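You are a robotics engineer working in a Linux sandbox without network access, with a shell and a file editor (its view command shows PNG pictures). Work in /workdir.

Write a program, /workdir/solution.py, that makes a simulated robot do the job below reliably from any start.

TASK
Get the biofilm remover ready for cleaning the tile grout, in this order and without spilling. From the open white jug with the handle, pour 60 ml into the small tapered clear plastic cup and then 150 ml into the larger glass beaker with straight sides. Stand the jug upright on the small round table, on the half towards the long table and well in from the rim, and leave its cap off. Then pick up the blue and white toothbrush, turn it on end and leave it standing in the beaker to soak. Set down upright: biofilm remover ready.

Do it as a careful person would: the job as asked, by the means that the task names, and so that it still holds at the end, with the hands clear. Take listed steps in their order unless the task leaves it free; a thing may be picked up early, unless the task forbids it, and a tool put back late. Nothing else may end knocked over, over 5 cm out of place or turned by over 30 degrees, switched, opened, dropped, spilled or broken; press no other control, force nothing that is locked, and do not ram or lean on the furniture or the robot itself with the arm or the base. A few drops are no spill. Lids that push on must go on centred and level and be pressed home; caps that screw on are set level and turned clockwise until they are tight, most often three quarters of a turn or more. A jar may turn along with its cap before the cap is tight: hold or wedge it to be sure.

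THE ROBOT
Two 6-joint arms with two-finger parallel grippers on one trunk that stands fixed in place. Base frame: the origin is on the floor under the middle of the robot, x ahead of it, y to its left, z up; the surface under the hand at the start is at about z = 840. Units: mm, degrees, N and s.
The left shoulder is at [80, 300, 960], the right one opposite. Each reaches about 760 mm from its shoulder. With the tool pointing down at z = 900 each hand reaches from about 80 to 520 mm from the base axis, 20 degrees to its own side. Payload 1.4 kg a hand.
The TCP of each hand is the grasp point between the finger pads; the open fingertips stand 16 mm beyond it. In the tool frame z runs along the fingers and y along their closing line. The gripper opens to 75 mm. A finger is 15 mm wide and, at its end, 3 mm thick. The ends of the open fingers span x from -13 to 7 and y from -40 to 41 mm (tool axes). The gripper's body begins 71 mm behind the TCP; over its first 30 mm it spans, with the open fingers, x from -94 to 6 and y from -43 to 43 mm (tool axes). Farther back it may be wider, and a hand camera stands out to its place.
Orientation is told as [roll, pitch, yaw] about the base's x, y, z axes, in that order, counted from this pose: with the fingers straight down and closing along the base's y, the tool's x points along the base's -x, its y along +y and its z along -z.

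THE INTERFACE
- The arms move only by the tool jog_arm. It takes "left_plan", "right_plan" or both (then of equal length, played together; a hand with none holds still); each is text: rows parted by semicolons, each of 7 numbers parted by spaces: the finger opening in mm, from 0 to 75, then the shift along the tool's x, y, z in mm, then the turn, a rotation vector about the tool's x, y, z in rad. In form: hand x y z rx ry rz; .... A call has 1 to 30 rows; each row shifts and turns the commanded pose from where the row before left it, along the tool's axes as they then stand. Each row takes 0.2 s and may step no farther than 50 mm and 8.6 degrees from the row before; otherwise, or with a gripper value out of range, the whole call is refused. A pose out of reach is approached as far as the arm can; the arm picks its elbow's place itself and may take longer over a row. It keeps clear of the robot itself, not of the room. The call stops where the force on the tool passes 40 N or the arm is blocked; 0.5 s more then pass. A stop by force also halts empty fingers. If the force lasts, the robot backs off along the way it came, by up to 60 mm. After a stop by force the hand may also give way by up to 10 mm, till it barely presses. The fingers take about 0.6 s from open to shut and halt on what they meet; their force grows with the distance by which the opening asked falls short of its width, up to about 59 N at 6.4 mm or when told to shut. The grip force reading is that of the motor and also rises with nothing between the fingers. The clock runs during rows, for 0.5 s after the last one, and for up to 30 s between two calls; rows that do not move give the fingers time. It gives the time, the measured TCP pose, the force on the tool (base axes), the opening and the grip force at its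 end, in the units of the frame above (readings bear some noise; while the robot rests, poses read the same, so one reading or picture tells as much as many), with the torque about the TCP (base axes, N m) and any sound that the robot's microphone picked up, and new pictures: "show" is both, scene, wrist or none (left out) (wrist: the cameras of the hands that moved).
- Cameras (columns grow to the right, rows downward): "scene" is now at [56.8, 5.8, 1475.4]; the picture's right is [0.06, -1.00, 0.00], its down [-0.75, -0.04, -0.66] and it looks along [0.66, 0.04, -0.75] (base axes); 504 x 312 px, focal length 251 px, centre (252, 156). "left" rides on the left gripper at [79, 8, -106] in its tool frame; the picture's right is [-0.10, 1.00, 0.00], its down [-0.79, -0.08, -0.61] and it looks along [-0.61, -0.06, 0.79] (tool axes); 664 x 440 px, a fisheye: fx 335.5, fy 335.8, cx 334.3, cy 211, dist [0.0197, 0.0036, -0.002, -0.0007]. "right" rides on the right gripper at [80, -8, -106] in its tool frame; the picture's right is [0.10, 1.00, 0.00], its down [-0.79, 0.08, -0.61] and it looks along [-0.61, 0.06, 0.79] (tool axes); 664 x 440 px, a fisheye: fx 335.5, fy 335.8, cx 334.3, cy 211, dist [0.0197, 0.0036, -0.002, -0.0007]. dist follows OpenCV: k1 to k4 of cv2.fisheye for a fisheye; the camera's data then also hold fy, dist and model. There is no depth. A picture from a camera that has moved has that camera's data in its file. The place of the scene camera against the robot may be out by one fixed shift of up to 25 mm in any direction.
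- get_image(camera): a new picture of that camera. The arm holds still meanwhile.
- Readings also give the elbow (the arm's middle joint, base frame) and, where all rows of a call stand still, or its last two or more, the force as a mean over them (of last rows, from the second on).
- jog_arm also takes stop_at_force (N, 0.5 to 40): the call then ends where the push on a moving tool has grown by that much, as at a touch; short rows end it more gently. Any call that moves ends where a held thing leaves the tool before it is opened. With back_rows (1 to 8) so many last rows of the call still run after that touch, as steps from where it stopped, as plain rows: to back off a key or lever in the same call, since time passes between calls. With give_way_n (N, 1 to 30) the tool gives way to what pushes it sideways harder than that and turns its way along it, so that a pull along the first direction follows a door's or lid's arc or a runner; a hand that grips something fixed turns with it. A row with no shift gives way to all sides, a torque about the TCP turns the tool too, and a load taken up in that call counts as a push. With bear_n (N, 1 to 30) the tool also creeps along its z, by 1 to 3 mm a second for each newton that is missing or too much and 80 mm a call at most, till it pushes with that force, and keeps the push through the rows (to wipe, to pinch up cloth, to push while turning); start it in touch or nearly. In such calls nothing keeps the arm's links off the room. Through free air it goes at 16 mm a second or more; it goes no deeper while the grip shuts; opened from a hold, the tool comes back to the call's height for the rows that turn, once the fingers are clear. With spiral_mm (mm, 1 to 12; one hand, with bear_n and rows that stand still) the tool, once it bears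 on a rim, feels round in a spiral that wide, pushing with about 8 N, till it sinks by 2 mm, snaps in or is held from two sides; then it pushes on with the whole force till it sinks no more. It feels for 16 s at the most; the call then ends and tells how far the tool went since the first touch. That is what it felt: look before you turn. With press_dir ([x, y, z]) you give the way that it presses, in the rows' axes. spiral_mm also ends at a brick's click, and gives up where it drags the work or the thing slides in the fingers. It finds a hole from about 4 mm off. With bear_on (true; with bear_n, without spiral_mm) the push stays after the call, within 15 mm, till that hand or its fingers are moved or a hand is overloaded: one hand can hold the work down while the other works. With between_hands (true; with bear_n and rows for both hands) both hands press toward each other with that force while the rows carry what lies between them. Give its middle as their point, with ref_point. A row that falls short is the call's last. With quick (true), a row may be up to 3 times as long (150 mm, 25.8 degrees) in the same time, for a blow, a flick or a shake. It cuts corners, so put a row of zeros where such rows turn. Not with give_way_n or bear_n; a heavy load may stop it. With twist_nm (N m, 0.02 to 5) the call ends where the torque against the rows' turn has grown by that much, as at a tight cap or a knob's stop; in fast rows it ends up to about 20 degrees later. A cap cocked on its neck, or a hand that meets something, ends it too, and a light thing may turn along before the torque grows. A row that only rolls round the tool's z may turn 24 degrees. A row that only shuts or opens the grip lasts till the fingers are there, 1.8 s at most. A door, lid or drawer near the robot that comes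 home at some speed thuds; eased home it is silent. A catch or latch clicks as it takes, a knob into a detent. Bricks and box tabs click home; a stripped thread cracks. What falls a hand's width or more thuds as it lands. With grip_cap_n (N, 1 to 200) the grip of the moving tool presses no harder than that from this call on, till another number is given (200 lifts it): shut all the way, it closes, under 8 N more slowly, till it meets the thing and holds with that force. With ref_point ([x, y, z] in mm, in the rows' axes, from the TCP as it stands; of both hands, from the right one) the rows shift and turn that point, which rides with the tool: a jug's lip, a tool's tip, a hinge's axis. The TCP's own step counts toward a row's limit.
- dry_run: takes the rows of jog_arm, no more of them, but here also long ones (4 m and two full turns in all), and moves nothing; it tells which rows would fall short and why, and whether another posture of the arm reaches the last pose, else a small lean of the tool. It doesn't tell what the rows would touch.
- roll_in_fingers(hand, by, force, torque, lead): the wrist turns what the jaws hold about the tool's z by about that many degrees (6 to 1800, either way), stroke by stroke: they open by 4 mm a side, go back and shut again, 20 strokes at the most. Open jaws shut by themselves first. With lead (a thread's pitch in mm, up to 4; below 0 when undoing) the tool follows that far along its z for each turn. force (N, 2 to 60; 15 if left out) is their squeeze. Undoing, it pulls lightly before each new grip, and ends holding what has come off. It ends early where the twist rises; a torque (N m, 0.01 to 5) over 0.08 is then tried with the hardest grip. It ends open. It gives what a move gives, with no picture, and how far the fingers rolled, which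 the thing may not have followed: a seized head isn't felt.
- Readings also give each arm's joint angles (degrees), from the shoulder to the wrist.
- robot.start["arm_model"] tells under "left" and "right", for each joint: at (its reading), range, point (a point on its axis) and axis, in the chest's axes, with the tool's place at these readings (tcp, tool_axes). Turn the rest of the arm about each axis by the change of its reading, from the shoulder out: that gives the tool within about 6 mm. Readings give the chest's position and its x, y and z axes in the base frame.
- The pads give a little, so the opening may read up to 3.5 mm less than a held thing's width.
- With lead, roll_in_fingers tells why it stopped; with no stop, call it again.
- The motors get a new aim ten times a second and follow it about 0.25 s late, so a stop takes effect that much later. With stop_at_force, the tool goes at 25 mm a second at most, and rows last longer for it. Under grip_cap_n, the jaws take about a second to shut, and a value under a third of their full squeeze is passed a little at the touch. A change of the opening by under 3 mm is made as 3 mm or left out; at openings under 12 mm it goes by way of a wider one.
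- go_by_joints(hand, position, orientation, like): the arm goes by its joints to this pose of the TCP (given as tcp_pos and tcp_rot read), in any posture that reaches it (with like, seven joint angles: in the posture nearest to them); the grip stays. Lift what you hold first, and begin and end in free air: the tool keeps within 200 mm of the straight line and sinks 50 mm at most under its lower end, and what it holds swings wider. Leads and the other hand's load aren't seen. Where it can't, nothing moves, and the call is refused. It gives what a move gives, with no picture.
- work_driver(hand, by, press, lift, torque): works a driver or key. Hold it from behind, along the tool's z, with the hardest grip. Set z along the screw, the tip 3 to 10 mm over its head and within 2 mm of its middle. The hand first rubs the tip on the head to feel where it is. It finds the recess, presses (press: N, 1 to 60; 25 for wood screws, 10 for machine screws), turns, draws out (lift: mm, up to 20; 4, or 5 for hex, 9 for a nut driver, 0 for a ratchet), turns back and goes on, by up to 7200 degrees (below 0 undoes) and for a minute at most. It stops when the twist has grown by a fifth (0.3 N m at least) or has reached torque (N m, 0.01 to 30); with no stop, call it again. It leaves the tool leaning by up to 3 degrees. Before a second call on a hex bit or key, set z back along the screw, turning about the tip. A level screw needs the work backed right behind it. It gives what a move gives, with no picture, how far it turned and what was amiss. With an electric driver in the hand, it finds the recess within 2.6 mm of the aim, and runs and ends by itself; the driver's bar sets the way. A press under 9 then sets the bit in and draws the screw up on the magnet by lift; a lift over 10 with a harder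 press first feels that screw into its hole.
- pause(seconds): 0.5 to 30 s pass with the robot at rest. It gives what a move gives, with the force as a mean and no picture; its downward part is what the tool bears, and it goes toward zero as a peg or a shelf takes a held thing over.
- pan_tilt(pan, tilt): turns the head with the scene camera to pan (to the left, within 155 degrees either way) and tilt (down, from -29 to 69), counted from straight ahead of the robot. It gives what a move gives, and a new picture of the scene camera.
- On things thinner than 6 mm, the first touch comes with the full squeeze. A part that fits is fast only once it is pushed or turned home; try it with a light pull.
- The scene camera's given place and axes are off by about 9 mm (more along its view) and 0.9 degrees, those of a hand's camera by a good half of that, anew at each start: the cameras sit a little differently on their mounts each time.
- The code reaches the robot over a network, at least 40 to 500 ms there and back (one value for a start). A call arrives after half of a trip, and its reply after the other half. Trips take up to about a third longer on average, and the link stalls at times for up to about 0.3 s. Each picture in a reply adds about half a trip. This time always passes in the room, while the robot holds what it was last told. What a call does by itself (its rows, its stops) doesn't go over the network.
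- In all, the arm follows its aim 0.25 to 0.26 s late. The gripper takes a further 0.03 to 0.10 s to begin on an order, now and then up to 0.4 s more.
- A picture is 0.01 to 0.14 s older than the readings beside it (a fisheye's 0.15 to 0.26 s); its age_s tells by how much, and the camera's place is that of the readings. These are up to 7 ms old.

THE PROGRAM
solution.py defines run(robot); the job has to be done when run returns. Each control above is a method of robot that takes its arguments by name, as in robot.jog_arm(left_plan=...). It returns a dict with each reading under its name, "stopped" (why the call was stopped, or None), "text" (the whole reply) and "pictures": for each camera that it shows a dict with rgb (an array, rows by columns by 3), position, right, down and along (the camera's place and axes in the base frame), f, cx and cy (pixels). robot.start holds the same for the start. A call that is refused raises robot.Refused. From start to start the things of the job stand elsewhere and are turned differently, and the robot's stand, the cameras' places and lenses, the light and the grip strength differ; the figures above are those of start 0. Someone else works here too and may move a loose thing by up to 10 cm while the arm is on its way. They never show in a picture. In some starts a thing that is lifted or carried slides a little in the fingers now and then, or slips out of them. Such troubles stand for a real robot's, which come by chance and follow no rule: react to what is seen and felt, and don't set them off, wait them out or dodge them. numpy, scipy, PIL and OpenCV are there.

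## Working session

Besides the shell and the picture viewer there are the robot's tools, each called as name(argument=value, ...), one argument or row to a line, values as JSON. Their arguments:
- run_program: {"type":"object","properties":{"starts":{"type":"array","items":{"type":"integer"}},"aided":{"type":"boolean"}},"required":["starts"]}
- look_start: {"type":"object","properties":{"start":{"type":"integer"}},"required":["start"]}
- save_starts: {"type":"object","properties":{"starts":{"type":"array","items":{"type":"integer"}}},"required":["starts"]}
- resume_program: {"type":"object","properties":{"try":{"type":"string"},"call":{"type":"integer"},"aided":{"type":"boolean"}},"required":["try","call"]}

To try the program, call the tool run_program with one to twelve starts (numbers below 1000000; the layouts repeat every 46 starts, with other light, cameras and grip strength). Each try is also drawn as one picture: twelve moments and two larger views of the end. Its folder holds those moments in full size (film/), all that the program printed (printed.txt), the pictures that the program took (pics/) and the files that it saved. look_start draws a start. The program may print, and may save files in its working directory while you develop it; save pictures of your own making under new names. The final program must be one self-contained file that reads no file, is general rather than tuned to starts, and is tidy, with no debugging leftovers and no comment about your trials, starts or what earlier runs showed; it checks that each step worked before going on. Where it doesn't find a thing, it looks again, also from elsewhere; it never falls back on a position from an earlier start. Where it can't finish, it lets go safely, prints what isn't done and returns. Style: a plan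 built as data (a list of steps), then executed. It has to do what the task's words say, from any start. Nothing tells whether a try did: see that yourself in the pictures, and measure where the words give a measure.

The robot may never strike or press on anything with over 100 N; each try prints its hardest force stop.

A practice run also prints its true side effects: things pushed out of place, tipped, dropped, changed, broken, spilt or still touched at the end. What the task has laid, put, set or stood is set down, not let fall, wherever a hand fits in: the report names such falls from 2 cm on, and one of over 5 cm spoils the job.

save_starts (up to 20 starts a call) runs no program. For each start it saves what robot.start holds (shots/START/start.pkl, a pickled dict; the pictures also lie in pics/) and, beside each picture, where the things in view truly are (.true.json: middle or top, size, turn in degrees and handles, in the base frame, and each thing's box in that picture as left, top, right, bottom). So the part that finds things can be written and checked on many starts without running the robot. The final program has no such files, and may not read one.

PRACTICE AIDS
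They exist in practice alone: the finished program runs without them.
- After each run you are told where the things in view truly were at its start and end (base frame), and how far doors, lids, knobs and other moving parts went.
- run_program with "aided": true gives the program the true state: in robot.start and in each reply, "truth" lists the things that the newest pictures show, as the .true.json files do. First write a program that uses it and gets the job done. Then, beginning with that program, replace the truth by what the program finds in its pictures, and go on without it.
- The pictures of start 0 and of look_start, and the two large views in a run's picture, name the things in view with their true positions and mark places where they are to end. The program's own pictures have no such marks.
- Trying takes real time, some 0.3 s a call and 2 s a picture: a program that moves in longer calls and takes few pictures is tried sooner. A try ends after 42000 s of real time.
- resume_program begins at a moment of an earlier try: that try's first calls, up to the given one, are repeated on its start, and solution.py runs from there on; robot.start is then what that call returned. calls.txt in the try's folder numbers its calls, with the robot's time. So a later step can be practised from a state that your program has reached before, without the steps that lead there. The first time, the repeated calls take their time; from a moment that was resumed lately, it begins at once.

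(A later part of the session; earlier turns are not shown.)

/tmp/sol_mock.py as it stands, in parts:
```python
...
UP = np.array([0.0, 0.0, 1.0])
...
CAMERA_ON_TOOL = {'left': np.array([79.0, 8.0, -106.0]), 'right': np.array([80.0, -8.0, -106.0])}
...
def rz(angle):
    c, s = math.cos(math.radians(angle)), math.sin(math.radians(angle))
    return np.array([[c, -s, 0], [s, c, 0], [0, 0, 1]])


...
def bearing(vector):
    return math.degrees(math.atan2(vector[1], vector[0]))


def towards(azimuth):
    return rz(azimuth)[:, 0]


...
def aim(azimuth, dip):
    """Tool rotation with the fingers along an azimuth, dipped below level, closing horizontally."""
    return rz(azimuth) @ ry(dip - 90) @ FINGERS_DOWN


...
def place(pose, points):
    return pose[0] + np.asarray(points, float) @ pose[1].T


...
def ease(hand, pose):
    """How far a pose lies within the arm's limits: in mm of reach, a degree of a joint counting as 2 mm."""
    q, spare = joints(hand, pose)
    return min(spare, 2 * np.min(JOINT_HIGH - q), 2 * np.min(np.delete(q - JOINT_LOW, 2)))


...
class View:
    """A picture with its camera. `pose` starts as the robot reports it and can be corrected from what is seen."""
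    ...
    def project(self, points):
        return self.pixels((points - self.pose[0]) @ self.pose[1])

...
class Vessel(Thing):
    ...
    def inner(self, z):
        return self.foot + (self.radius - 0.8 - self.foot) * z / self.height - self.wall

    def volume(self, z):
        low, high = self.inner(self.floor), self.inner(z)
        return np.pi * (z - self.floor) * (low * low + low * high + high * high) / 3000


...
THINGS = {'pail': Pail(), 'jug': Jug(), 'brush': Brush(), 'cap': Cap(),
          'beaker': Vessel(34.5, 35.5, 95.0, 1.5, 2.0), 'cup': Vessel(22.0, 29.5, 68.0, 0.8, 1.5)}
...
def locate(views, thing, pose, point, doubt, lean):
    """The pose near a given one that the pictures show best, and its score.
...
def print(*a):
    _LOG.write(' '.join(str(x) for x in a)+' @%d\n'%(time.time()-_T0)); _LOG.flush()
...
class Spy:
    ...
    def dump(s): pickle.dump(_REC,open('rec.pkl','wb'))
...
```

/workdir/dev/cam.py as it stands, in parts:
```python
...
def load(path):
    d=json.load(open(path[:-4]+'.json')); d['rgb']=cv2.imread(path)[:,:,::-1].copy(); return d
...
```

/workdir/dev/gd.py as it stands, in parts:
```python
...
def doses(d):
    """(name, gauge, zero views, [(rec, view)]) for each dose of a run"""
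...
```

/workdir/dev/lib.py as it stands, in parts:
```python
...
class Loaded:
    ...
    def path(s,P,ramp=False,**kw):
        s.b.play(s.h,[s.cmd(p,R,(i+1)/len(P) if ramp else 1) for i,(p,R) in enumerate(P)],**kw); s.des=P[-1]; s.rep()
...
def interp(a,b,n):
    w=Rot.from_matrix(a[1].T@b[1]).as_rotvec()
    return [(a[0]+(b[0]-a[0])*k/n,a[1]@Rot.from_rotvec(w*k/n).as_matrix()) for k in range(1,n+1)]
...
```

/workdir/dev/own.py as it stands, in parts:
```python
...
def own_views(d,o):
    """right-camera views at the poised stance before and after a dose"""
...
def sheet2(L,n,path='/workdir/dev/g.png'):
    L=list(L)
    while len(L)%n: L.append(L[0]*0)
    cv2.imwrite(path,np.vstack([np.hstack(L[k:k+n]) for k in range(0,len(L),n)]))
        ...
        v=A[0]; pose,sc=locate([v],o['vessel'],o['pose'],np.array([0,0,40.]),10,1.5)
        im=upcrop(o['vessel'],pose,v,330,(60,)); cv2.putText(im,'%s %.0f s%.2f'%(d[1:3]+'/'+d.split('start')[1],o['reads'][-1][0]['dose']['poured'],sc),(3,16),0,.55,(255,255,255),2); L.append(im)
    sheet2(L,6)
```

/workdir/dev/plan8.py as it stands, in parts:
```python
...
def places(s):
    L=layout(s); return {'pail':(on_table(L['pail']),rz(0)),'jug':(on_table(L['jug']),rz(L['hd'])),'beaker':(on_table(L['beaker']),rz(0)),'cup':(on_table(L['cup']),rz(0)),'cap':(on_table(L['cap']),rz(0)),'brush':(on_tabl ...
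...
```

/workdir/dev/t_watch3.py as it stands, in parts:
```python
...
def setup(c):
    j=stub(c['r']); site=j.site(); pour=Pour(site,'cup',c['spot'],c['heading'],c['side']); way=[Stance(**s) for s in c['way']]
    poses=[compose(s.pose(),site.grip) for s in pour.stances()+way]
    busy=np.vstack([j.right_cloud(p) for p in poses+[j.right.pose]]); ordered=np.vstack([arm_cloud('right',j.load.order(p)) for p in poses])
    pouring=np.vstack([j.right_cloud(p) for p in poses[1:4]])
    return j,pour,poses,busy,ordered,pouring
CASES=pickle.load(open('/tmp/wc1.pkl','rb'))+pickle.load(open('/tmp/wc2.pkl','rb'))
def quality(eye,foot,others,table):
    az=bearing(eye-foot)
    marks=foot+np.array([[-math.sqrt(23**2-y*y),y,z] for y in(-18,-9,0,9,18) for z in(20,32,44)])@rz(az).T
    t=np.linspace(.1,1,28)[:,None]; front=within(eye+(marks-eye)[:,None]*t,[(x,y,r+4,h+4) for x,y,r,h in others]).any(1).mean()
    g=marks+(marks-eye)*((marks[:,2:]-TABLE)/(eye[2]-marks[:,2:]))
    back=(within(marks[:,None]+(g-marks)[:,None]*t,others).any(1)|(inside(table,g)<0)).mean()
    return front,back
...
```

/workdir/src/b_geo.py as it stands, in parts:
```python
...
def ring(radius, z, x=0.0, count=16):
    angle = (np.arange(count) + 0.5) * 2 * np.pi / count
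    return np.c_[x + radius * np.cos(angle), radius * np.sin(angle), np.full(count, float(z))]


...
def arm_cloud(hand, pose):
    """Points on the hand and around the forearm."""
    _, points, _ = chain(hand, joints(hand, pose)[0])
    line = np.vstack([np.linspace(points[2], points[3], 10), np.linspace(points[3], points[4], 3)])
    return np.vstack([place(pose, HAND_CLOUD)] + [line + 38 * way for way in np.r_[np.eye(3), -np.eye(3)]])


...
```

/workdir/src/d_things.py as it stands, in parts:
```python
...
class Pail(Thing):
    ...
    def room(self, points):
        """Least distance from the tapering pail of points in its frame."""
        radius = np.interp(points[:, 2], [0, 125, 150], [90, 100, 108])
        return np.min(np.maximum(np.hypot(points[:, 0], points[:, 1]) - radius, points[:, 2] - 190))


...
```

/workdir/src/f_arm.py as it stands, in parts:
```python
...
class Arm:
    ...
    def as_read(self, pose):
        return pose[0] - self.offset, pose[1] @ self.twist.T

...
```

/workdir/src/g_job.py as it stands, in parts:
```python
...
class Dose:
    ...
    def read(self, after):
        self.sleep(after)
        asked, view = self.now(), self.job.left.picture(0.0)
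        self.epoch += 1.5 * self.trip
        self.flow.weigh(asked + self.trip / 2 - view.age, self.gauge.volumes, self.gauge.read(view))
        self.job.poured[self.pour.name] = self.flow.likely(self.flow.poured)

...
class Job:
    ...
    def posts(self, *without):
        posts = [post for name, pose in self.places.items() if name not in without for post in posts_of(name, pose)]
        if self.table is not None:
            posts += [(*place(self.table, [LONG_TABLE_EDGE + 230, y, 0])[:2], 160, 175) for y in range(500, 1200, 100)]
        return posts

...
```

```bash
cd /workdir; sed -n 290,410p src/d_things.py; cat src/f_arm.py
```

```text
                for view, glimpse in zip(views, glimpses)]
        return np.mean(fits, axis=0) - 0.006 * np.square(sets / spread).sum(1)

    step, found = spread[:3].max() / 2, []
    sets = np.random.default_rng(0).standard_normal((2500, 6)) * spread * [1.3, 1.3, 1.3, 0.7, 0.7, 0.7]
    scores = score(sets, step)
    for _ in range(5):
        best = sets[np.argmax(scores)]
        scores[np.linalg.norm((sets - best)[:, :3], axis=1) < 1.5 * step] = -9
        best = refine(lambda s: score(s, step), best, spread / 2.5, 4, 120)[0]
        found.append(refine(lambda s: score(s, 0), best, spread / 6, 7, 120))
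    best = max(found, key=lambda one: one[1])[0]
    glimpses = [Glimpse(view, thing, [part[0] for part in poses(best[None])]) for view in views]
    best, value = refine(lambda s: score(s, 0), best, spread / 10, 6, 120)
    return tuple(part[0] for part in poses(best[None])), value


def nudge(view, thing, pose, doubt):
    """The pose on the table, a few mm from a given one, that a picture shows best, and its score."""
    def score(sets, step):
        far = np.square((sets[:, :2] - pose[0][:2]) / doubt).sum(1)
        return likeness(view, thing, *standing(sets), sharpness(view, pose[0], step), True) - 0.006 * far

    best = np.r_[pose[0][:2], heading_of(pose)]
    for step, spread in ((doubt, doubt), (0, doubt / 3)):
        best, value = refine(lambda s: score(s, step), best, (spread, spread, 0.01 if thing.round else spread / 2), 4, 96)
    return (on_table(best), rz(best[2])), value


def fuse(sightings, doubt):
    """The shift that agrees best with sightings (shift, line of sight, doubt across it, doubt along it)."""
    weight, total = np.eye(3) / doubt ** 2, np.zeros(3)
    for shift, sight, across, along in sightings:
        deep = np.outer(unit(sight), unit(sight))
        one = (np.eye(3) - deep) / across ** 2 + deep / along ** 2
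        weight, total = weight + one, total + one @ shift
    return np.linalg.solve(weight, total)


def in_sight(view, name, places):
    """The share of a thing that lies in a picture and is not hidden by the jug or the pail."""
    points = place(places[name], [(x, 0, k * high) for x, _, high in THINGS[name].posts for k in (0.05, 0.5, 0.95)])
    solid = [post for other in {'jug', 'pail'} & set(places) - {name} for post in posts_of(other, places[other])]
    rays = view.pose[0] + (points - view.pose[0])[:, None] * np.linspace(0, 0.92, 40)[:, None]
    return np.mean((lookup(view.open, view.project(points)) > 0.5) & ~within(rays, solid).any(1))


def match(view, places, sets, spread):
    """The camera's pose with which its picture fits the known things best, and the score of the fit.

    The search starts from rows of a turn about the camera's pivot and a shift, each of about `spread`.
    """
    names, spread = [name for name in places if in_sight(view, name, places) > 0.3], np.array(spread) + 1e-3

    def score(sets, step):
        total, back = -0.02 * np.square(sets / spread).sum(1), turn(-sets[:, :3])
        for name in names:
            position, rot = places[name]
            positions = view.pivot + np.einsum('nij,nj->ni', back, position - view.pivot - sets[:, 3:])
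            total += THINGS[name].weight * likeness(view, THINGS[name], positions, back @ rot,
                                                    sharpness(view, position, step), True)
        return total

    best = sets[np.argmax(score(sets, 8))]
    for step, share in ((8, 0.4), (4, 0.2)):
        best, value = refine(lambda s: score(s, step), best, share * spread, 4, 96)
    return (view.pivot + turn(best[:3]) @ (view.pose[0] - view.pivot) + best[3:], turn(best[:3]) @ view.pose[1]), value


def match_level(view, places):
    """Like match, for a camera that is only out along the table."""
    shifts = block((-40, 40), (-40, 40), (0, 0), 5)[::2]
    return match(view, places, np.c_[0 * shifts, shifts], (0, 0, 0, 15, 15, 0))


def register(view, table, places):
    """Sets a camera's pose right by the planks and the known things; returns how well each of the two then fits."""
    start, levelled = view.pose, plank_poses(view, table, 3.5)
    swings = block((-9, 9), (-9, 9), (0, 0), 0.9)[::2] @ np.array([start[1][:, 0], UP, UP])
    pose, value = match(view, places, np.c_[swings, 0 * swings], (3.5, 3.5, 3.5, 10, 10, 7))
    fits = [(start, 0.0, 0.0)]
    if value > 0.7:
        view.pose = pose
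        fits.append((pose, 0.0, value))
        levelled += plank_poses(view, table, 1.5)
    for view.pose, flat in levelled:
        pose, value = match_level(view, places)
        fits.append((pose if value > 0.6 else view.pose, flat, value))
    view.pose, flat, value = max(fits, key=lambda fit: 0.7 * fit[1] ** 2 + max(fit[2], 0.6))
    return flat, value


def find_table(view):
    """The small table's pose from the scene camera: a red oval that runs into the long table at one end."""
    red = blur(view.field('red'), 1.5)
    rim = ring(1.0, 0.0, count=48) * np.r_[OVAL, 0]
    free = rim[rim[:, 0] < 0.4 * OVAL[0]]
    outward = unit(free / np.r_[OVAL, 1] ** 2)
    beyond = block((LONG_TABLE_EDGE + 100, LONG_TABLE_EDGE + 400), (0, 500), (0, 0), 150)

    def score(sets, band):
        positions, rotations = standing(sets)
        eyes = np.einsum('nji,nj->ni', rotations, view.pose[0] - positions)
        edge = free - 22 * UP * (np.sum((eyes[:, None] - free) * outward, axis=2, keepdims=True) > 0)

        def redness(points):
            return lookup(red, view.project(positions[:, None] + points @ rotations.transpose(0, 2, 1))).mean(1)

        return (redness(edge - band * outward) - redness(edge + band * outward)
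                + 0.3 * redness(0.6 * rim) + 0.3 * redness(beyond))

    sets = block((350, 1100), (-700, 500), (0, 0), 35)[::2]
    sets = np.vstack([sets + [0, 0, heading] for heading in range(0, 360, 20)])
    best = refine(lambda s: score(s, 25), sets[np.argmax(score(sets, 35))], (25, 25, 12))[0]
    heading = plank_heading(view, (on_table(best), rz(best[2]))) - PLANK_SKEW
    view.pose = next((pose for pose, _ in plank_poses(view, (on_table(best), rz(heading)), 1.2)), view.pose)
    for band, reach in ((30, 90), (16, 40), (8, 20)):
        sets = block((-reach, reach), (-reach, reach), (0, 0), band / 5)[::2] + [best[0], best[1], heading]
        scores = score(sets, band)
        best = sets[scores > scores.max() - 0.02].mean(0)
    return (on_table(best), rz(heading)), scores.max()


# ---------------------------------------------------------------- the arms

class Dropped(Exception):
    """What the hand held has left it."""


class Arm:
    """One arm. `read` is the tool's pose as the motors tell it, `pose` the same corrected by the cameras."""

    def __init__(self, robot, hand):
        self.robot, self.hand = robot, hand
        self.note(robot.start)
        self.command, self.opening = self.read, WIDE_OPEN
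        self.offset, self.twist = np.zeros(3), np.eye(3)
        self.mount = compose(invert(self.read), View(robot.start['pictures'][hand]).pose)

    def note(self, reply):
        self.read = np.array(reply[self.hand + '_tcp_pos'], float), from_angles(*reply[self.hand + '_tcp_rot'])
        self.width, self.squeeze = reply[self.hand + '_width'], reply[self.hand + '_finger_force']
        self.time = reply['time_s']
        return reply

    @property
    def pose(self):
        return self.as_true(self.read)

    def as_true(self, pose):
        return pose[0] + self.offset, pose[1] @ self.twist

    def as_read(self, pose):
        return pose[0] - self.offset, pose[1] @ self.twist.T

    def cloud(self):
        return arm_cloud(self.hand, self.pose)

    def picture(self, rest=0.4, fingers=True):
        """A view from the hand once it has rested, blind where its own gripper is, or only the gripper's body."""
        time.sleep(rest)
        view = View(self.robot.get_image(camera=self.hand)['pictures'][self.hand])
        view.cover(self.hand, self.width if fingers else 160)
        self.read = compose(view.pose, invert(self.mount))
        view.pose, view.pivot = compose(self.pose, self.mount), self.pose[0]
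        return view

    def correct(self, pose):
        self.offset, self.twist = pose[0] - self.read[0], self.read[1].T @ pose[1]

    def learn(self, view):
        """Takes over what a corrected picture tells about the tool's true pose."""
        self.correct(compose(view.pose, invert(self.mount)))
        self.offset[2] *= 0.6

    def play(self, commands, **options):
        """Sends commanded poses as rows; False if the arm was stopped on the way.

        Rows count from the last command, so where the arm falls short, it is told anew where it is.
        """
        for first in range(0, len(commands), 30):
            rows = []
            for pose in commands[first:first + 30]:
                shift, rot = compose(invert(self.command), pose)
                rows.append('%.1f %.3f %.3f %.3f %.5f %.5f %.5f' % (self.opening, *shift, *np.radians(turn_of(rot))))
                self.command = pose
            reply = self.note(self.robot.jog_arm(**{self.hand + '_plan': ';'.join(rows)}, **options))
            if reply['stopped']:
                self.command = self.read
                if 'held thing left' in reply['stopped']:
                    raise Dropped()
                return False
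            if any('out of reach' in key for key in reply):
                self.command = self.read
                return self.jump(within_reach(self.hand, self.read, 3.0))
        return True

    def steer(self, goals, step=36.0):
        """Commands poses in the motors' terms, by straight steps; False if the arm was stopped."""
        commands, last = [], self.command
        for goal in (within_reach(self.hand, goal, 1.0) for goal in goals):
            count = int(max(gap(last, goal) / [1.3 * step, 8])) + 1
            commands += [blend(last, goal, (k + 1) / count) for k in range(count)]
            last = goal
        return self.play(commands)

    def follow(self, poses, step=36.0):
        return self.steer(map(self.as_read, poses), step)

    def settle(self, pose, within=2.5):
        """Makes up for the way in which the soft joints leave the tool off a pose."""
        for _ in range(2):
            goal = self.as_read(pose)
            miss, askew = goal[0] - self.read[0], turn_of(goal[1] @ self.read[1].T)
            if np.linalg.norm(miss) < within or np.linalg.norm(miss) > 30 or np.linalg.norm(askew) > 7:
                return
            self.steer([(self.command[0] + 0.9 * miss, turn(0.7 * askew) @ self.command[1])])

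    def shift(self, poses, step=12.0):
        """Like follow, but keeps the allowance that the command has over the tool's present pose."""
        extra = self.command[0] - self.read[0]
        return self.follow([shifted(pose, extra) for pose in poses], step)

    def grip(self, opening, **options):
        self.opening = opening
        self.play([self.command] * 3, **options)

    def jump(self, command, splits=3):
        """Goes by the joints, which a heavy load does not hinder; in halves where the whole way is refused."""
        try:
            reply = self.note(self.robot.go_by_joints(hand=self.hand, position=command[0].tolist(),
                                                      orientation=angles_of(command[1])))
        except self.robot.Refused:
            if not splits:
                return False
            halfway = chain(self.hand, (joints(self.hand, self.command)[0] + joints(self.hand, command)[0]) / 2)[0]
            return self.jump(halfway, splits - 1) and self.jump(command, splits - 1)
        self.command = self.read if reply['stopped'] else command
        return not reply['stopped']

    def wait(self, seconds):
        self.note(self.robot.pause(seconds=float(np.clip(seconds, 0.5, 30))))


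class Load:
    """The jug in the right hand. The joints sag under it and stick, and are commanded so as to allow for both."""
    STICKING, MOST_TRAIL = np.array([0.25, 0.7, 0.35, 0.6, 0.3, 0.3]), np.array([1.2, 2.0, 1.5, 3.5, 2.5, 3.5])

    def __init__(self, arm, grip):
        self.arm, self.grip, self.weight, self.borne, self.clear = arm, grip, 9.0, 0.0, 0.7
        self.trail = np.array([self.STICKING, -self.STICKING])

    @property
    def pose(self):
        return compose(self.arm.pose, invert(self.grip))

    def sag(self, q):
        return self.weight * give('right', q, place(invert(self.grip), JUG_MASS_CENTRE))

    def order(self, pose):
        """About where the tool has to be ordered so that it comes to a pose."""
        q = joints('right', self.arm.as_read(pose))[0]
        return chain('right', q - self.sag(q))[0]

    def check(self):
        if self.arm.width < 45 or self.arm.squeeze < 10:
            raise Dropped()

    def move(self, jug, borne=1.0):
        """Brings the jug to a pose, with the arm bearing a share of its weight; in short legs, as long ones make it swing."""
        start, goal = (joints('right', pose)[0] for pose in (self.arm.read, drawn_in(self.arm.as_read(compose(jug, self.grip)))))
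        legs = int(np.abs(goal - start)[1:4].max() / 20) + 1
        return all(self.turn_joints(q, borne) for q in np.linspace(start, goal, legs + 1)[1:])

    def turn_joints(self, goal, borne):
        now, last = (joints('right', pose)[0] for pose in (self.arm.read, self.arm.command))
        rising, moving = (goal > now).astype(int), np.abs(goal - now) > 0.2
        each = np.arange(6)
        slack = np.where(moving, self.trail[rising, each], now - last - self.borne * self.sag(now))
        command = np.clip(goal - borne * self.sag(goal) - slack * (borne == 1), JOINT_LOW, JOINT_HIGH)
        arrived = self.arm.jump(chain('right', command)[0])
        self.check()
        self.borne, then = borne, joints('right', self.arm.read)[0]
        if arrived and borne == 1:
            change = np.where(moving, then - command - self.sag(then) - slack, 0.0)
            self.trail += 0.45 * change
            self.trail[rising, each] += 0.25 * change
            self.trail = np.clip(self.trail, -self.MOST_TRAIL, self.MOST_TRAIL)
        return arrived
```

```bash
cd /workdir; cat > dev/t_watch4.py <<'E'
exec(open('/workdir/dev/t_watch3.py').read().split("if __name__")[0])
def rolled(eye,sight,roll,dip,lead=17):
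    rot=aim(sight+lead*math.sin(math.radians(abs(roll))),dip)@rz(roll)
    return eye-rot@CAMERA_ON_TOOL['left'],rot
if __name__=='__main__':
  print([ (r,(aim(-80,0)@rz(r))[:,0].round(1)) for r in(90,-90)])
  for c in CASES:
    if len(sys.argv)>1 and not any(a in c['run'] for a in sys.argv[1:]): continue
    j,pour,poses,busy,ordered,pouring=setup(c); foot=j.places['cup'][0]; posts=j.posts(); others=j.posts('cup'); arm=j.left
    print(c['run'],'cup',foot[:2].round(),'beaker az %.0f d %.0f'%(bearing(j.places['beaker'][0]-foot),np.linalg.norm(j.places['beaker'][0]-foot)),'pail az %.0f d %.0f'%(bearing(j.places['pail'][0]-foot),np.linalg.norm(j.places['pail'][0]-foot)),'side',c['side'],'head %.0f'%c['heading'])
    tree,orders,pt=cKDTree(busy),cKDTree(ordered),cKDTree(pouring)
    roll=[r for r in(90,-90) if (aim(-80,0)@rz(r))[0,0]>0][0]
    for height in (135,160,185,210):
        row=''
        for az in range(70,125,10):
            cell='      --       '
            for distance in range(190,400,12):
                eye=foot+distance*towards(az)+height*UP
                pose=next((p for p in (rolled(eye,az+180,roll,k) for k in (0,10,20)) if ease('left',arm.as_read(p))>12),None)
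                if pose is None: continue
                cloud=arm_cloud('left',pose); why='p'*bool(room(cloud,posts)<=25)+'b'*bool(tree.query(cloud,distance_upper_bound=45)[0].min()<=40)+'P'*bool(pt.query(cloud,distance_upper_bound=45)[0].min()<=40)+'o'*bool(orders.query(arm_cloud('left',arm.as_read(pose)),distance_upper_bound=45)[0].min()<=24)
                if why: 
                    if '--' in cell: cell='%-15s'%('  %d %s'%(distance,why))
                    continue
                f,b=quality(eye,foot,others,j.table); rays=np.linspace(eye,foot+35*UP,24)[2:18]
                cell='%-15s'%('%d f%.0f b%.0f %s%s'%(distance,10*f,10*b,'H'*bool(pt.query(rays)[0].min()<15),'h'*bool(tree.query(rays)[0].min()<15))); break
            row+=cell
        print('  h',height,row)
E
python3 dev/t_watch4.py 033_start200 033_start204 033_start212 033_start224 033_start244 033_start208 032_start94 032_start122; sed -n 175,290p src/d_things.py
```

```text
    round, coloured, sure = False, True, 0.9
    shaft = np.vstack([tube([(a, 0, r), (b, 0, r)], r, 5.0) for a, b, r in ((-22, -2, 5.0), (2, 28, 3.8), (28, 66, 2.9))])

    def outline(self, eye):
        return flanks(self.shaft, eye)[0]

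    def marks(self, eye):
        aside = 13 * unit(np.cross([1, 0, 0], eye))
        return [('blue', along_brush(-22, -3, 4.5), 0.7), ('blue', along_brush(-68, -55, 4.5), 0.3),
                ('blue', along_brush(3, 22, 3.5), -0.6), ('red', along_brush(30, 90, 3), -0.3),
                ('blue', np.vstack([along_brush(-22, -3, 4.5) + side * aside for side in (-1, 1)]), -0.5)]


class Glimpse(Thing):
    """As much of a thing as a picture would show, were the thing at a pose; `share` is how much that is."""

    def __init__(self, view, thing, pose):
        eye = place(invert(pose), view.pose[0])
        outline = thing.outline(eye)
        shown = lookup(view.open, view.project(place(pose, outline[:, :3]))) > 0.9
        self.shown, self.share = outline[shown], shown.mean()
        self.colours = thing.marks(eye) if thing.coloured else []

    def outline(self, eye):
        return self.shown

    def marks(self, eye):
        return self.colours


THINGS = {'pail': Pail(), 'jug': Jug(), 'brush': Brush(), 'cap': Cap(),
          'beaker': Vessel(34.5, 35.5, 95.0, 1.5, 2.0), 'cup': Vessel(22.0, 29.5, 68.0, 0.8, 1.5)}


def posts_of(name, pose):
    return [(*place(pose, [x, 0, 0])[:2], radius, height) for x, radius, height in THINGS[name].posts]


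# ---------------------------------------------------------------- finding things

def likeness(view, thing, positions, rotations, sigma, alike=False):
    """How well a picture shows a thing in each of many poses; `alike` if the poses differ only a little."""
    eyes = np.einsum('nji,nj->ni', rotations, view.pose[0] - positions)
    sides = np.zeros(len(eyes)) if alike else np.round(np.arctan2(eyes[:, 1], eyes[:, 0]) * 5)
    origins, axes = (positions - view.pose[0]) @ view.pose[1], rotations.transpose(0, 2, 1) @ view.pose[1]
    origins, axes, scores = origins.astype(np.float32), axes.astype(np.float32), np.zeros(len(eyes))
    for side in np.unique(sides):
        chosen = np.nonzero(sides == side)[0]
        eye = np.median(eyes[chosen], axis=0)
        outline, marks = thing.outline(eye).astype(np.float32), thing.marks(eye)
        for part in np.array_split(chosen, len(chosen) // 3000 + 1):
            if len(outline):
                points = origins[part, None] + outline[:, :3] @ axes[part]
                uv = view.pixels(points)
                way = unit(view.pixels(points + outline[:, 3:] @ axes[part]) - uv)
                edges = lookup(view.edges(sigma), uv)
                scores[part] += np.mean(edges[..., 0] * (way[..., 1] ** 2 - way[..., 0] ** 2)
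                                        - edges[..., 1] * 2 * way[..., 0] * way[..., 1], axis=1)
            for colour, points, weight in marks:
                uv = view.pixels(origins[part, None] + points.astype(np.float32) @ axes[part])
                scores[part] += weight * np.mean(lookup(view.field(colour), uv) * lookup(view.open, uv), axis=1)
    return scores


def standing(sets):
    """Poses on the table from rows of x, y and heading."""
    return np.c_[sets[:, :2], np.full(len(sets), TABLE)], turn(sets[:, 2:3] * UP)


def sharpness(view, position, step):
    """The blur of the edges, in pixels, that suits a search in steps of so many mm."""
    pixels = 0.45 * step * view.focal[0] / np.linalg.norm(position - view.pose[0])
    return min((1.0, 1.5, 2.2, 3.2, 4.5), key=lambda sigma: abs(sigma - pixels))


def search(views, thing, spots, headings, step):
    """The pose on the table, from among spots and headings, that the pictures show best, and its score."""
    middle = on_table(spots.mean(0))

    def score(sets, step, alike=False):
        total = 0.0
        for view in views:
            if thing.round:
                off = view.pose[0][:2] - sets[:, :2]
                sets = np.c_[sets[:, :2], np.degrees(np.arctan2(off[:, 1], off[:, 0]))]
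            total = total + likeness(view, thing, *standing(sets), sharpness(view, middle, step), alike)
        return total / len(views)

    sets = np.vstack([np.c_[spots[:, :2], np.full(len(spots), heading)] for heading in headings])
    scores, found = score(sets, step), []
    for _ in range(5):
        best = sets[np.argmax(scores)]
        scores[(np.hypot(*(sets - best)[:, :2].T) < 2.5 * step) & (np.abs(wrap(sets[:, 2] - best[2])) < 35)] = -9
        best = refine(lambda s: score(s, step, True), best, (step / 2, step / 2, 6), 3, 80)[0]
        found.append(refine(lambda s: score(s, 0, True), best, (step / 4, step / 4, 3), 5, 80))
    best, value = max(found, key=lambda one: one[1])
    return (on_table(best), rz(best[2])), value


def locate(views, thing, pose, point, doubt, lean):
    """The pose near a given one that the pictures show best, and its score.

    A point of the thing may be off by `doubt` along the thing's axes, and the thing turned about it by `lean`.
    """
    spread = np.r_[np.broadcast_to(doubt, 3), np.broadcast_to(lean, 3)]
    glimpses = [Glimpse(view, thing, pose) for view in views]
    if min(len(glimpse.shown) for glimpse in glimpses) < 12:
        return pose, 0.0

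    def poses(sets):
        turns = turn(sets[:, 3:])
        return place(pose, point + sets[:, :3] - turns @ point), pose[1] @ turns

    def score(sets, step):
        fits = [likeness(view, glimpse, *poses(sets), sharpness(view, place(pose, point), step), True)
                for view, glimpse in zip(views, glimpses)]Traceback (most recent call last):
  File "/workdir/dev/t_watch4.py", line 1, in <module>
    exec(open('/workdir/dev/t_watch3.py').read().split("if __name__")[0])
    ~~~~^^^^^^^^^^^^^^^^^^^^^^^^^^^^^^^^^^^^^^^^^^^^^^^^^^^^^^^^^^^^^^^^^
  File "<string>", line 1
    exec(open('/workdir/dev/t_prep.py').read().split("
                                                     ^
SyntaxError: unterminated string literal (detected at line 1)
```

```bash
cd /workdir; python3 - <<'E'
s=open('dev/t_watch3.py').read()
open('dev/wbase.py','w').write(s[:s.rindex("if __name__")])
s=open('dev/t_watch4.py').read().split('\n',1)[1]
open('dev/t_watch4.py','w').write("exec(open('/workdir/dev/wbase.py').read())\n"+s)
E
python3 dev/t_watch4.py 033_start200 033_start204 033_start212 033_start224 033_start244 033_start208 032_start94 032_start122
```

```text
[(90, array([ 1. ,  0.2, -0. ])), (-90, array([-1. , -0.2, -0. ]))]
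033_start200 cup [ 697. -124.] beaker az 130 d 111 pail az -51 d 205 side 75 head 9
  h 135       --         190 p        298 f0 b1      310 f0 b5      310 f6 b6      310 f10 b7     
  h 160       --         190 p        298 f0 b1      310 f0 b3      310 f6 b5      310 f10 b6     
  h 185       --       190 f0 b0      190 f0 b0      214 f0 b0      238 f4 b2      274 f10 b3     
  h 210       --       190 f0 b0      190 f0 b0      202 f0 b0      226 f1 b0      286 f8 b3      
033_start204 cup [731. -48.] beaker az 141 d 140 pail az -58 d 178 side 65 head 3
  h 135       --       250 f0 b3      274 f0 b6      298 f0 b9      322 f0 b9      346 f2 b10     
  h 160       --       250 f0 b2      274 f0 b5      298 f0 b7      322 f0 b9      346 f2 b9      
  h 185       --       190 f0 b1      214 f0 b2      250 f0 b5      274 f0 b6      322 f1 b7      
  h 210       --             --       214 f0 b2      238 f0 b3      274 f0 b6      334 f1 b7      
033_start208 cup [702. -81.] beaker az 129 d 122 pail az -49 d 191 side 75 head 7
  h 135   190 p          190 p        298 f0 b2      322 f0 b5      322 f6 b7      322 f10 b8     
  h 160       --         190 p        298 f0 b1      322 f0 b5      322 f6 b6      322 f10 b7     
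  h 185       --       190 f0 b0      202 f0 b0      226 f0 b1      250 f3 b3      298 f10 b6     
  h 210       --       190 f0 b0      202 f0 b0      226 f0 b0      250 f1 b2      310 f7 b5      
033_start212 cup [711. -88.] beaker az 124 d 151 pail az -44 d 162 side 90 head -21
  h 135       --         190 pbPo     322 f0 b4      346 f0 b7      358 f6 b10     394 f10 b10    
  h 160       --         190 pbP      322 f0 b4      346 f0 b7      358 f6 b9      382 f10 b10    
  h 185       --       214 f0 b1      238 f0 b3      274 f0 b6      346 f5 b9      394 f10 b10    
  h 210       --       226 f0 b1      250 f0 b3      274 f0 b5      334 f1 b8      382 f7 b9      
033_start224 cup [685.  20.] beaker az 126 d 115 pail az -46 d 201 side 90 head -3
  h 135       --         190 p        298 f0 b1      310 f2 b3      322 f8 b6      322 f10 b7     
  h 160       --         190 p        298 f0 b0      310 f2 b2      322 f8 b5      322 f10 b6     
  h 185       --       190 f0 b0      202 f0 b0      214 f0 b0      238 f6 b2      298 f10 b4     
  h 210       --       190 f0 b0      214 f0 b0      238 f0 b0      250 f3 b0      298 f8 b3      
033_start244 cup [769. -82.] beaker az 141 d 130 pail az -58 d 189 side 65 head 5
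  h 135       --             --       274 f0 b5      298 f0 b7      322 f0 b9      334 f2 b9      
  h 160       --             --       274 f0 b4      298 f0 b6      322 f0 b7      334 f2 b7      
  h 185       --             --       214 f0 b1      238 f0 b3      274 f0 b6      310 f2 b7      
  h 210       --             --       214 f0 b0      238 f0 b2      262 f0 b3      322 f1 b5      
032_start122 cup [761.  11.] beaker az 172 d 139 pail az -74 d 229 side 85 head -15
  h 135       --             --         190 bP       262 f0 b3        190 pbPo     346 f0 b6      
  h 160       --             --         190 bPo      262 f0 b3        190 pbPo       190 pbPo     
  h 185       --             --         190 bPo      262 f0 b0        190 bPo        190 bPo      
  h 210       --             --         190 bP       262 f0 b0        190 bPo        190 bPo      
032_start94 cup [789. -58.] beaker az 156 d 141 pail az -68 d 197 side 90 head -21
  h 135       --             --         202 pbP      274 f0 b7      310 f0 b7      382 f0 b9      
  h 160       --             --         202 pbPo     286 f0 b6      310 f0 b7      382 f0 b7      
  h 185       --             --         214 bPo      286 f0 b5      310 f0 b5      382 f0 b7      
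  h 210       --             --         238 bP       274 f0 b3      310 f0 b3      382 f0 b6      
```

```bash
cd /workdir; cat > dev/t_sound0.py <<'E'
exec(open('/workdir/dev/own.py').read().rsplit("if __name__",1)[0])
out=[]
for p in ('026','027','028','029','032','033'):
  for d in sorted(glob.glob(f'/workdir/runs/{p}_start*')):
    d=os.path.basename(d)
    if not os.path.exists(f'/workdir/runs/{d}/rec.pkl'): continue
    for o in doses(d):
        B,A=own_views(d,o)
        if not A: continue
        v=A[0]; pose,sc=locate([v],o['vessel'],o['pose'],np.array([0,0,40.]),6,1.2)
        v.fields={}; b=B[-2] if len(B)>1 else B[-1]; b.fields={}
        for w in (v,b): w.rgb=w.rgb.astype(np.uint8)
        out.append(dict(run=d,name=o['name'],known=o['pose'],pose=pose,sc=sc,view=vars(v),before=vars(b),est=o['reads'][-1][0]['dose']['poured']))
pickle.dump(out,open('/tmp/sound.pkl','wb')); print(len(out),[(o['run'][1:3]+o['run'][9:],o['name'][0],round(o['sc'],2)) for o in out])
E
python3 dev/t_sound0.py; cat > dev/sbase.py <<'E'
exec(open('/workdir/dev/own.py').read().rsplit("if __name__",1)[0])
def mkview(d):
    v=View.__new__(View); vars(v).update(d); v.rgb=v.rgb.astype(np.float32); v.fields={}; return v
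S=pickle.load(open('/tmp/sound.pkl','rb'))
def upcrop2(ves,pose,v,size=260,mls=(),gain=1.25,outline=False):
    a,b=v.project(pose[0]),v.project(place(pose,[0,0,ves.height])); c=(a+b)/2; u=(b-a); L=np.linalg.norm(u); u/=L
    sc=size*.68/L; A=sc*np.array([[-u[1],u[0]],[-u[0],-u[1]]]); M=np.c_[A,np.array([size*.38,size/2])-A@c]
    im=cv2.warpAffine(np.clip(v.rgb[:,:,::-1]*gain,0,255).astype(np.uint8),M,(int(size*.76),size),flags=cv2.INTER_CUBIC)
    def put(P,col):
        for p in v.project(place(pose,P)): cv2.circle(im,tuple((M@np.r_[p,1]).round().astype(int)),1,col,-1)
    for ml in mls:
        z=np.interp(ml,ves.volume(np.arange(90.)),np.arange(90.)); put(ring(ves.inner(z),z,count=14),(0,255,255))
    if outline: put(np.vstack([ves.rim[::3,:3],ves.base[::3,:3]]),(0,255,0))
    return im
E
cat > dev/t_sound1.py <<'E'
exec(open('/workdir/dev/sbase.py').read())
L=[]
for o in S:
    if o['name']==sys.argv[1]:
        im=upcrop2(THINGS[o['name']],o['pose'],mkview(o['view']),260,(o['est'],),outline=True); cv2.putText(im,'%s %.0f s%.2f'%(o['run'][1:3]+'/'+o['run'][9:],o['est'],o['sc']),(3,16),0,.5,(255,255,255),2); L.append(im)
sheet2(L,9,'/workdir/dev/g_%s.png'%sys.argv[1])
E
python3 dev/t_sound1.py cup; python3 dev/t_sound1.py beaker
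```

```text
63 [('261', 'c', 0.0), ('2612', 'c', 0.51), ('2619', 'c', 0.74), ('2619', 'b', 0.56), ('2626', 'c', 0.59), ('2626', 'b', 0.53), ('265', 'c', 0.0), ('271', 'c', 0.6), ('271', 'b', 0.53), ('2716', 'c', 0.52), ('2716', 'b', 0.51), ('2734', 'c', 0.36), ('2734', 'b', 0.51), ('2744', 'c', 0.5), ('2744', 'b', 0.51), ('276', 'c', 0.56), ('276', 'b', 0.49), ('32101', 'c', 0.58), ('32101', 'b', 0.51), ('32105', 'c', 0.43), ('32105', 'b', 0.42), ('32119', 'c', 0.55), ('32119', 'b', 0.4), ('32122', 'c', 0.51), ('32122', 'b', 0.47), ('32125', 'c', 0.53), ('32125', 'b', 0.42), ('32131', 'c', 0.0), ('32131', 'b', 0.5), ('32135', 'c', 0.5), ('32135', 'b', 0.47), ('3292', 'c', 0.64), ('3292', 'b', 0.5), ('3294', 'c', 0.51), ('3294', 'b', 0.46), ('3295', 'c', 0.55), ('3295', 'b', 0.43), ('3299', 'c', 0.65), ('3299', 'b', 0.48), ('33200', 'c', 0.52), ('33200', 'b', 0.54), ('33204', 'c', 0.47), ('33204', 'b', 0.38), ('33208', 'c', 0.53), ('33208', 'b', 0.5), ('33212', 'c', 0.49), ('33212', 'b', 0.5), ('33216', 'c', 0.55), ('33216', 'b', 0.51), ('33220', 'c', 0.56), ('33220', 'b', 0.43), ('33224', 'c', 0.48), ('33224', 'b', 0.44), ('33228', 'c', 0.52), ('33228', 'b', 0.49), ('33232', 'c', 0.5), ('33232', 'b', 0.49), ('33236', 'c', 0.37), ('33236', 'b', 0.43), ('33240', 'c', 0.58), ('33240', 'b', 0.57), ('33244', 'c', 0.57), ('33244', 'b', 0.5)]
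```

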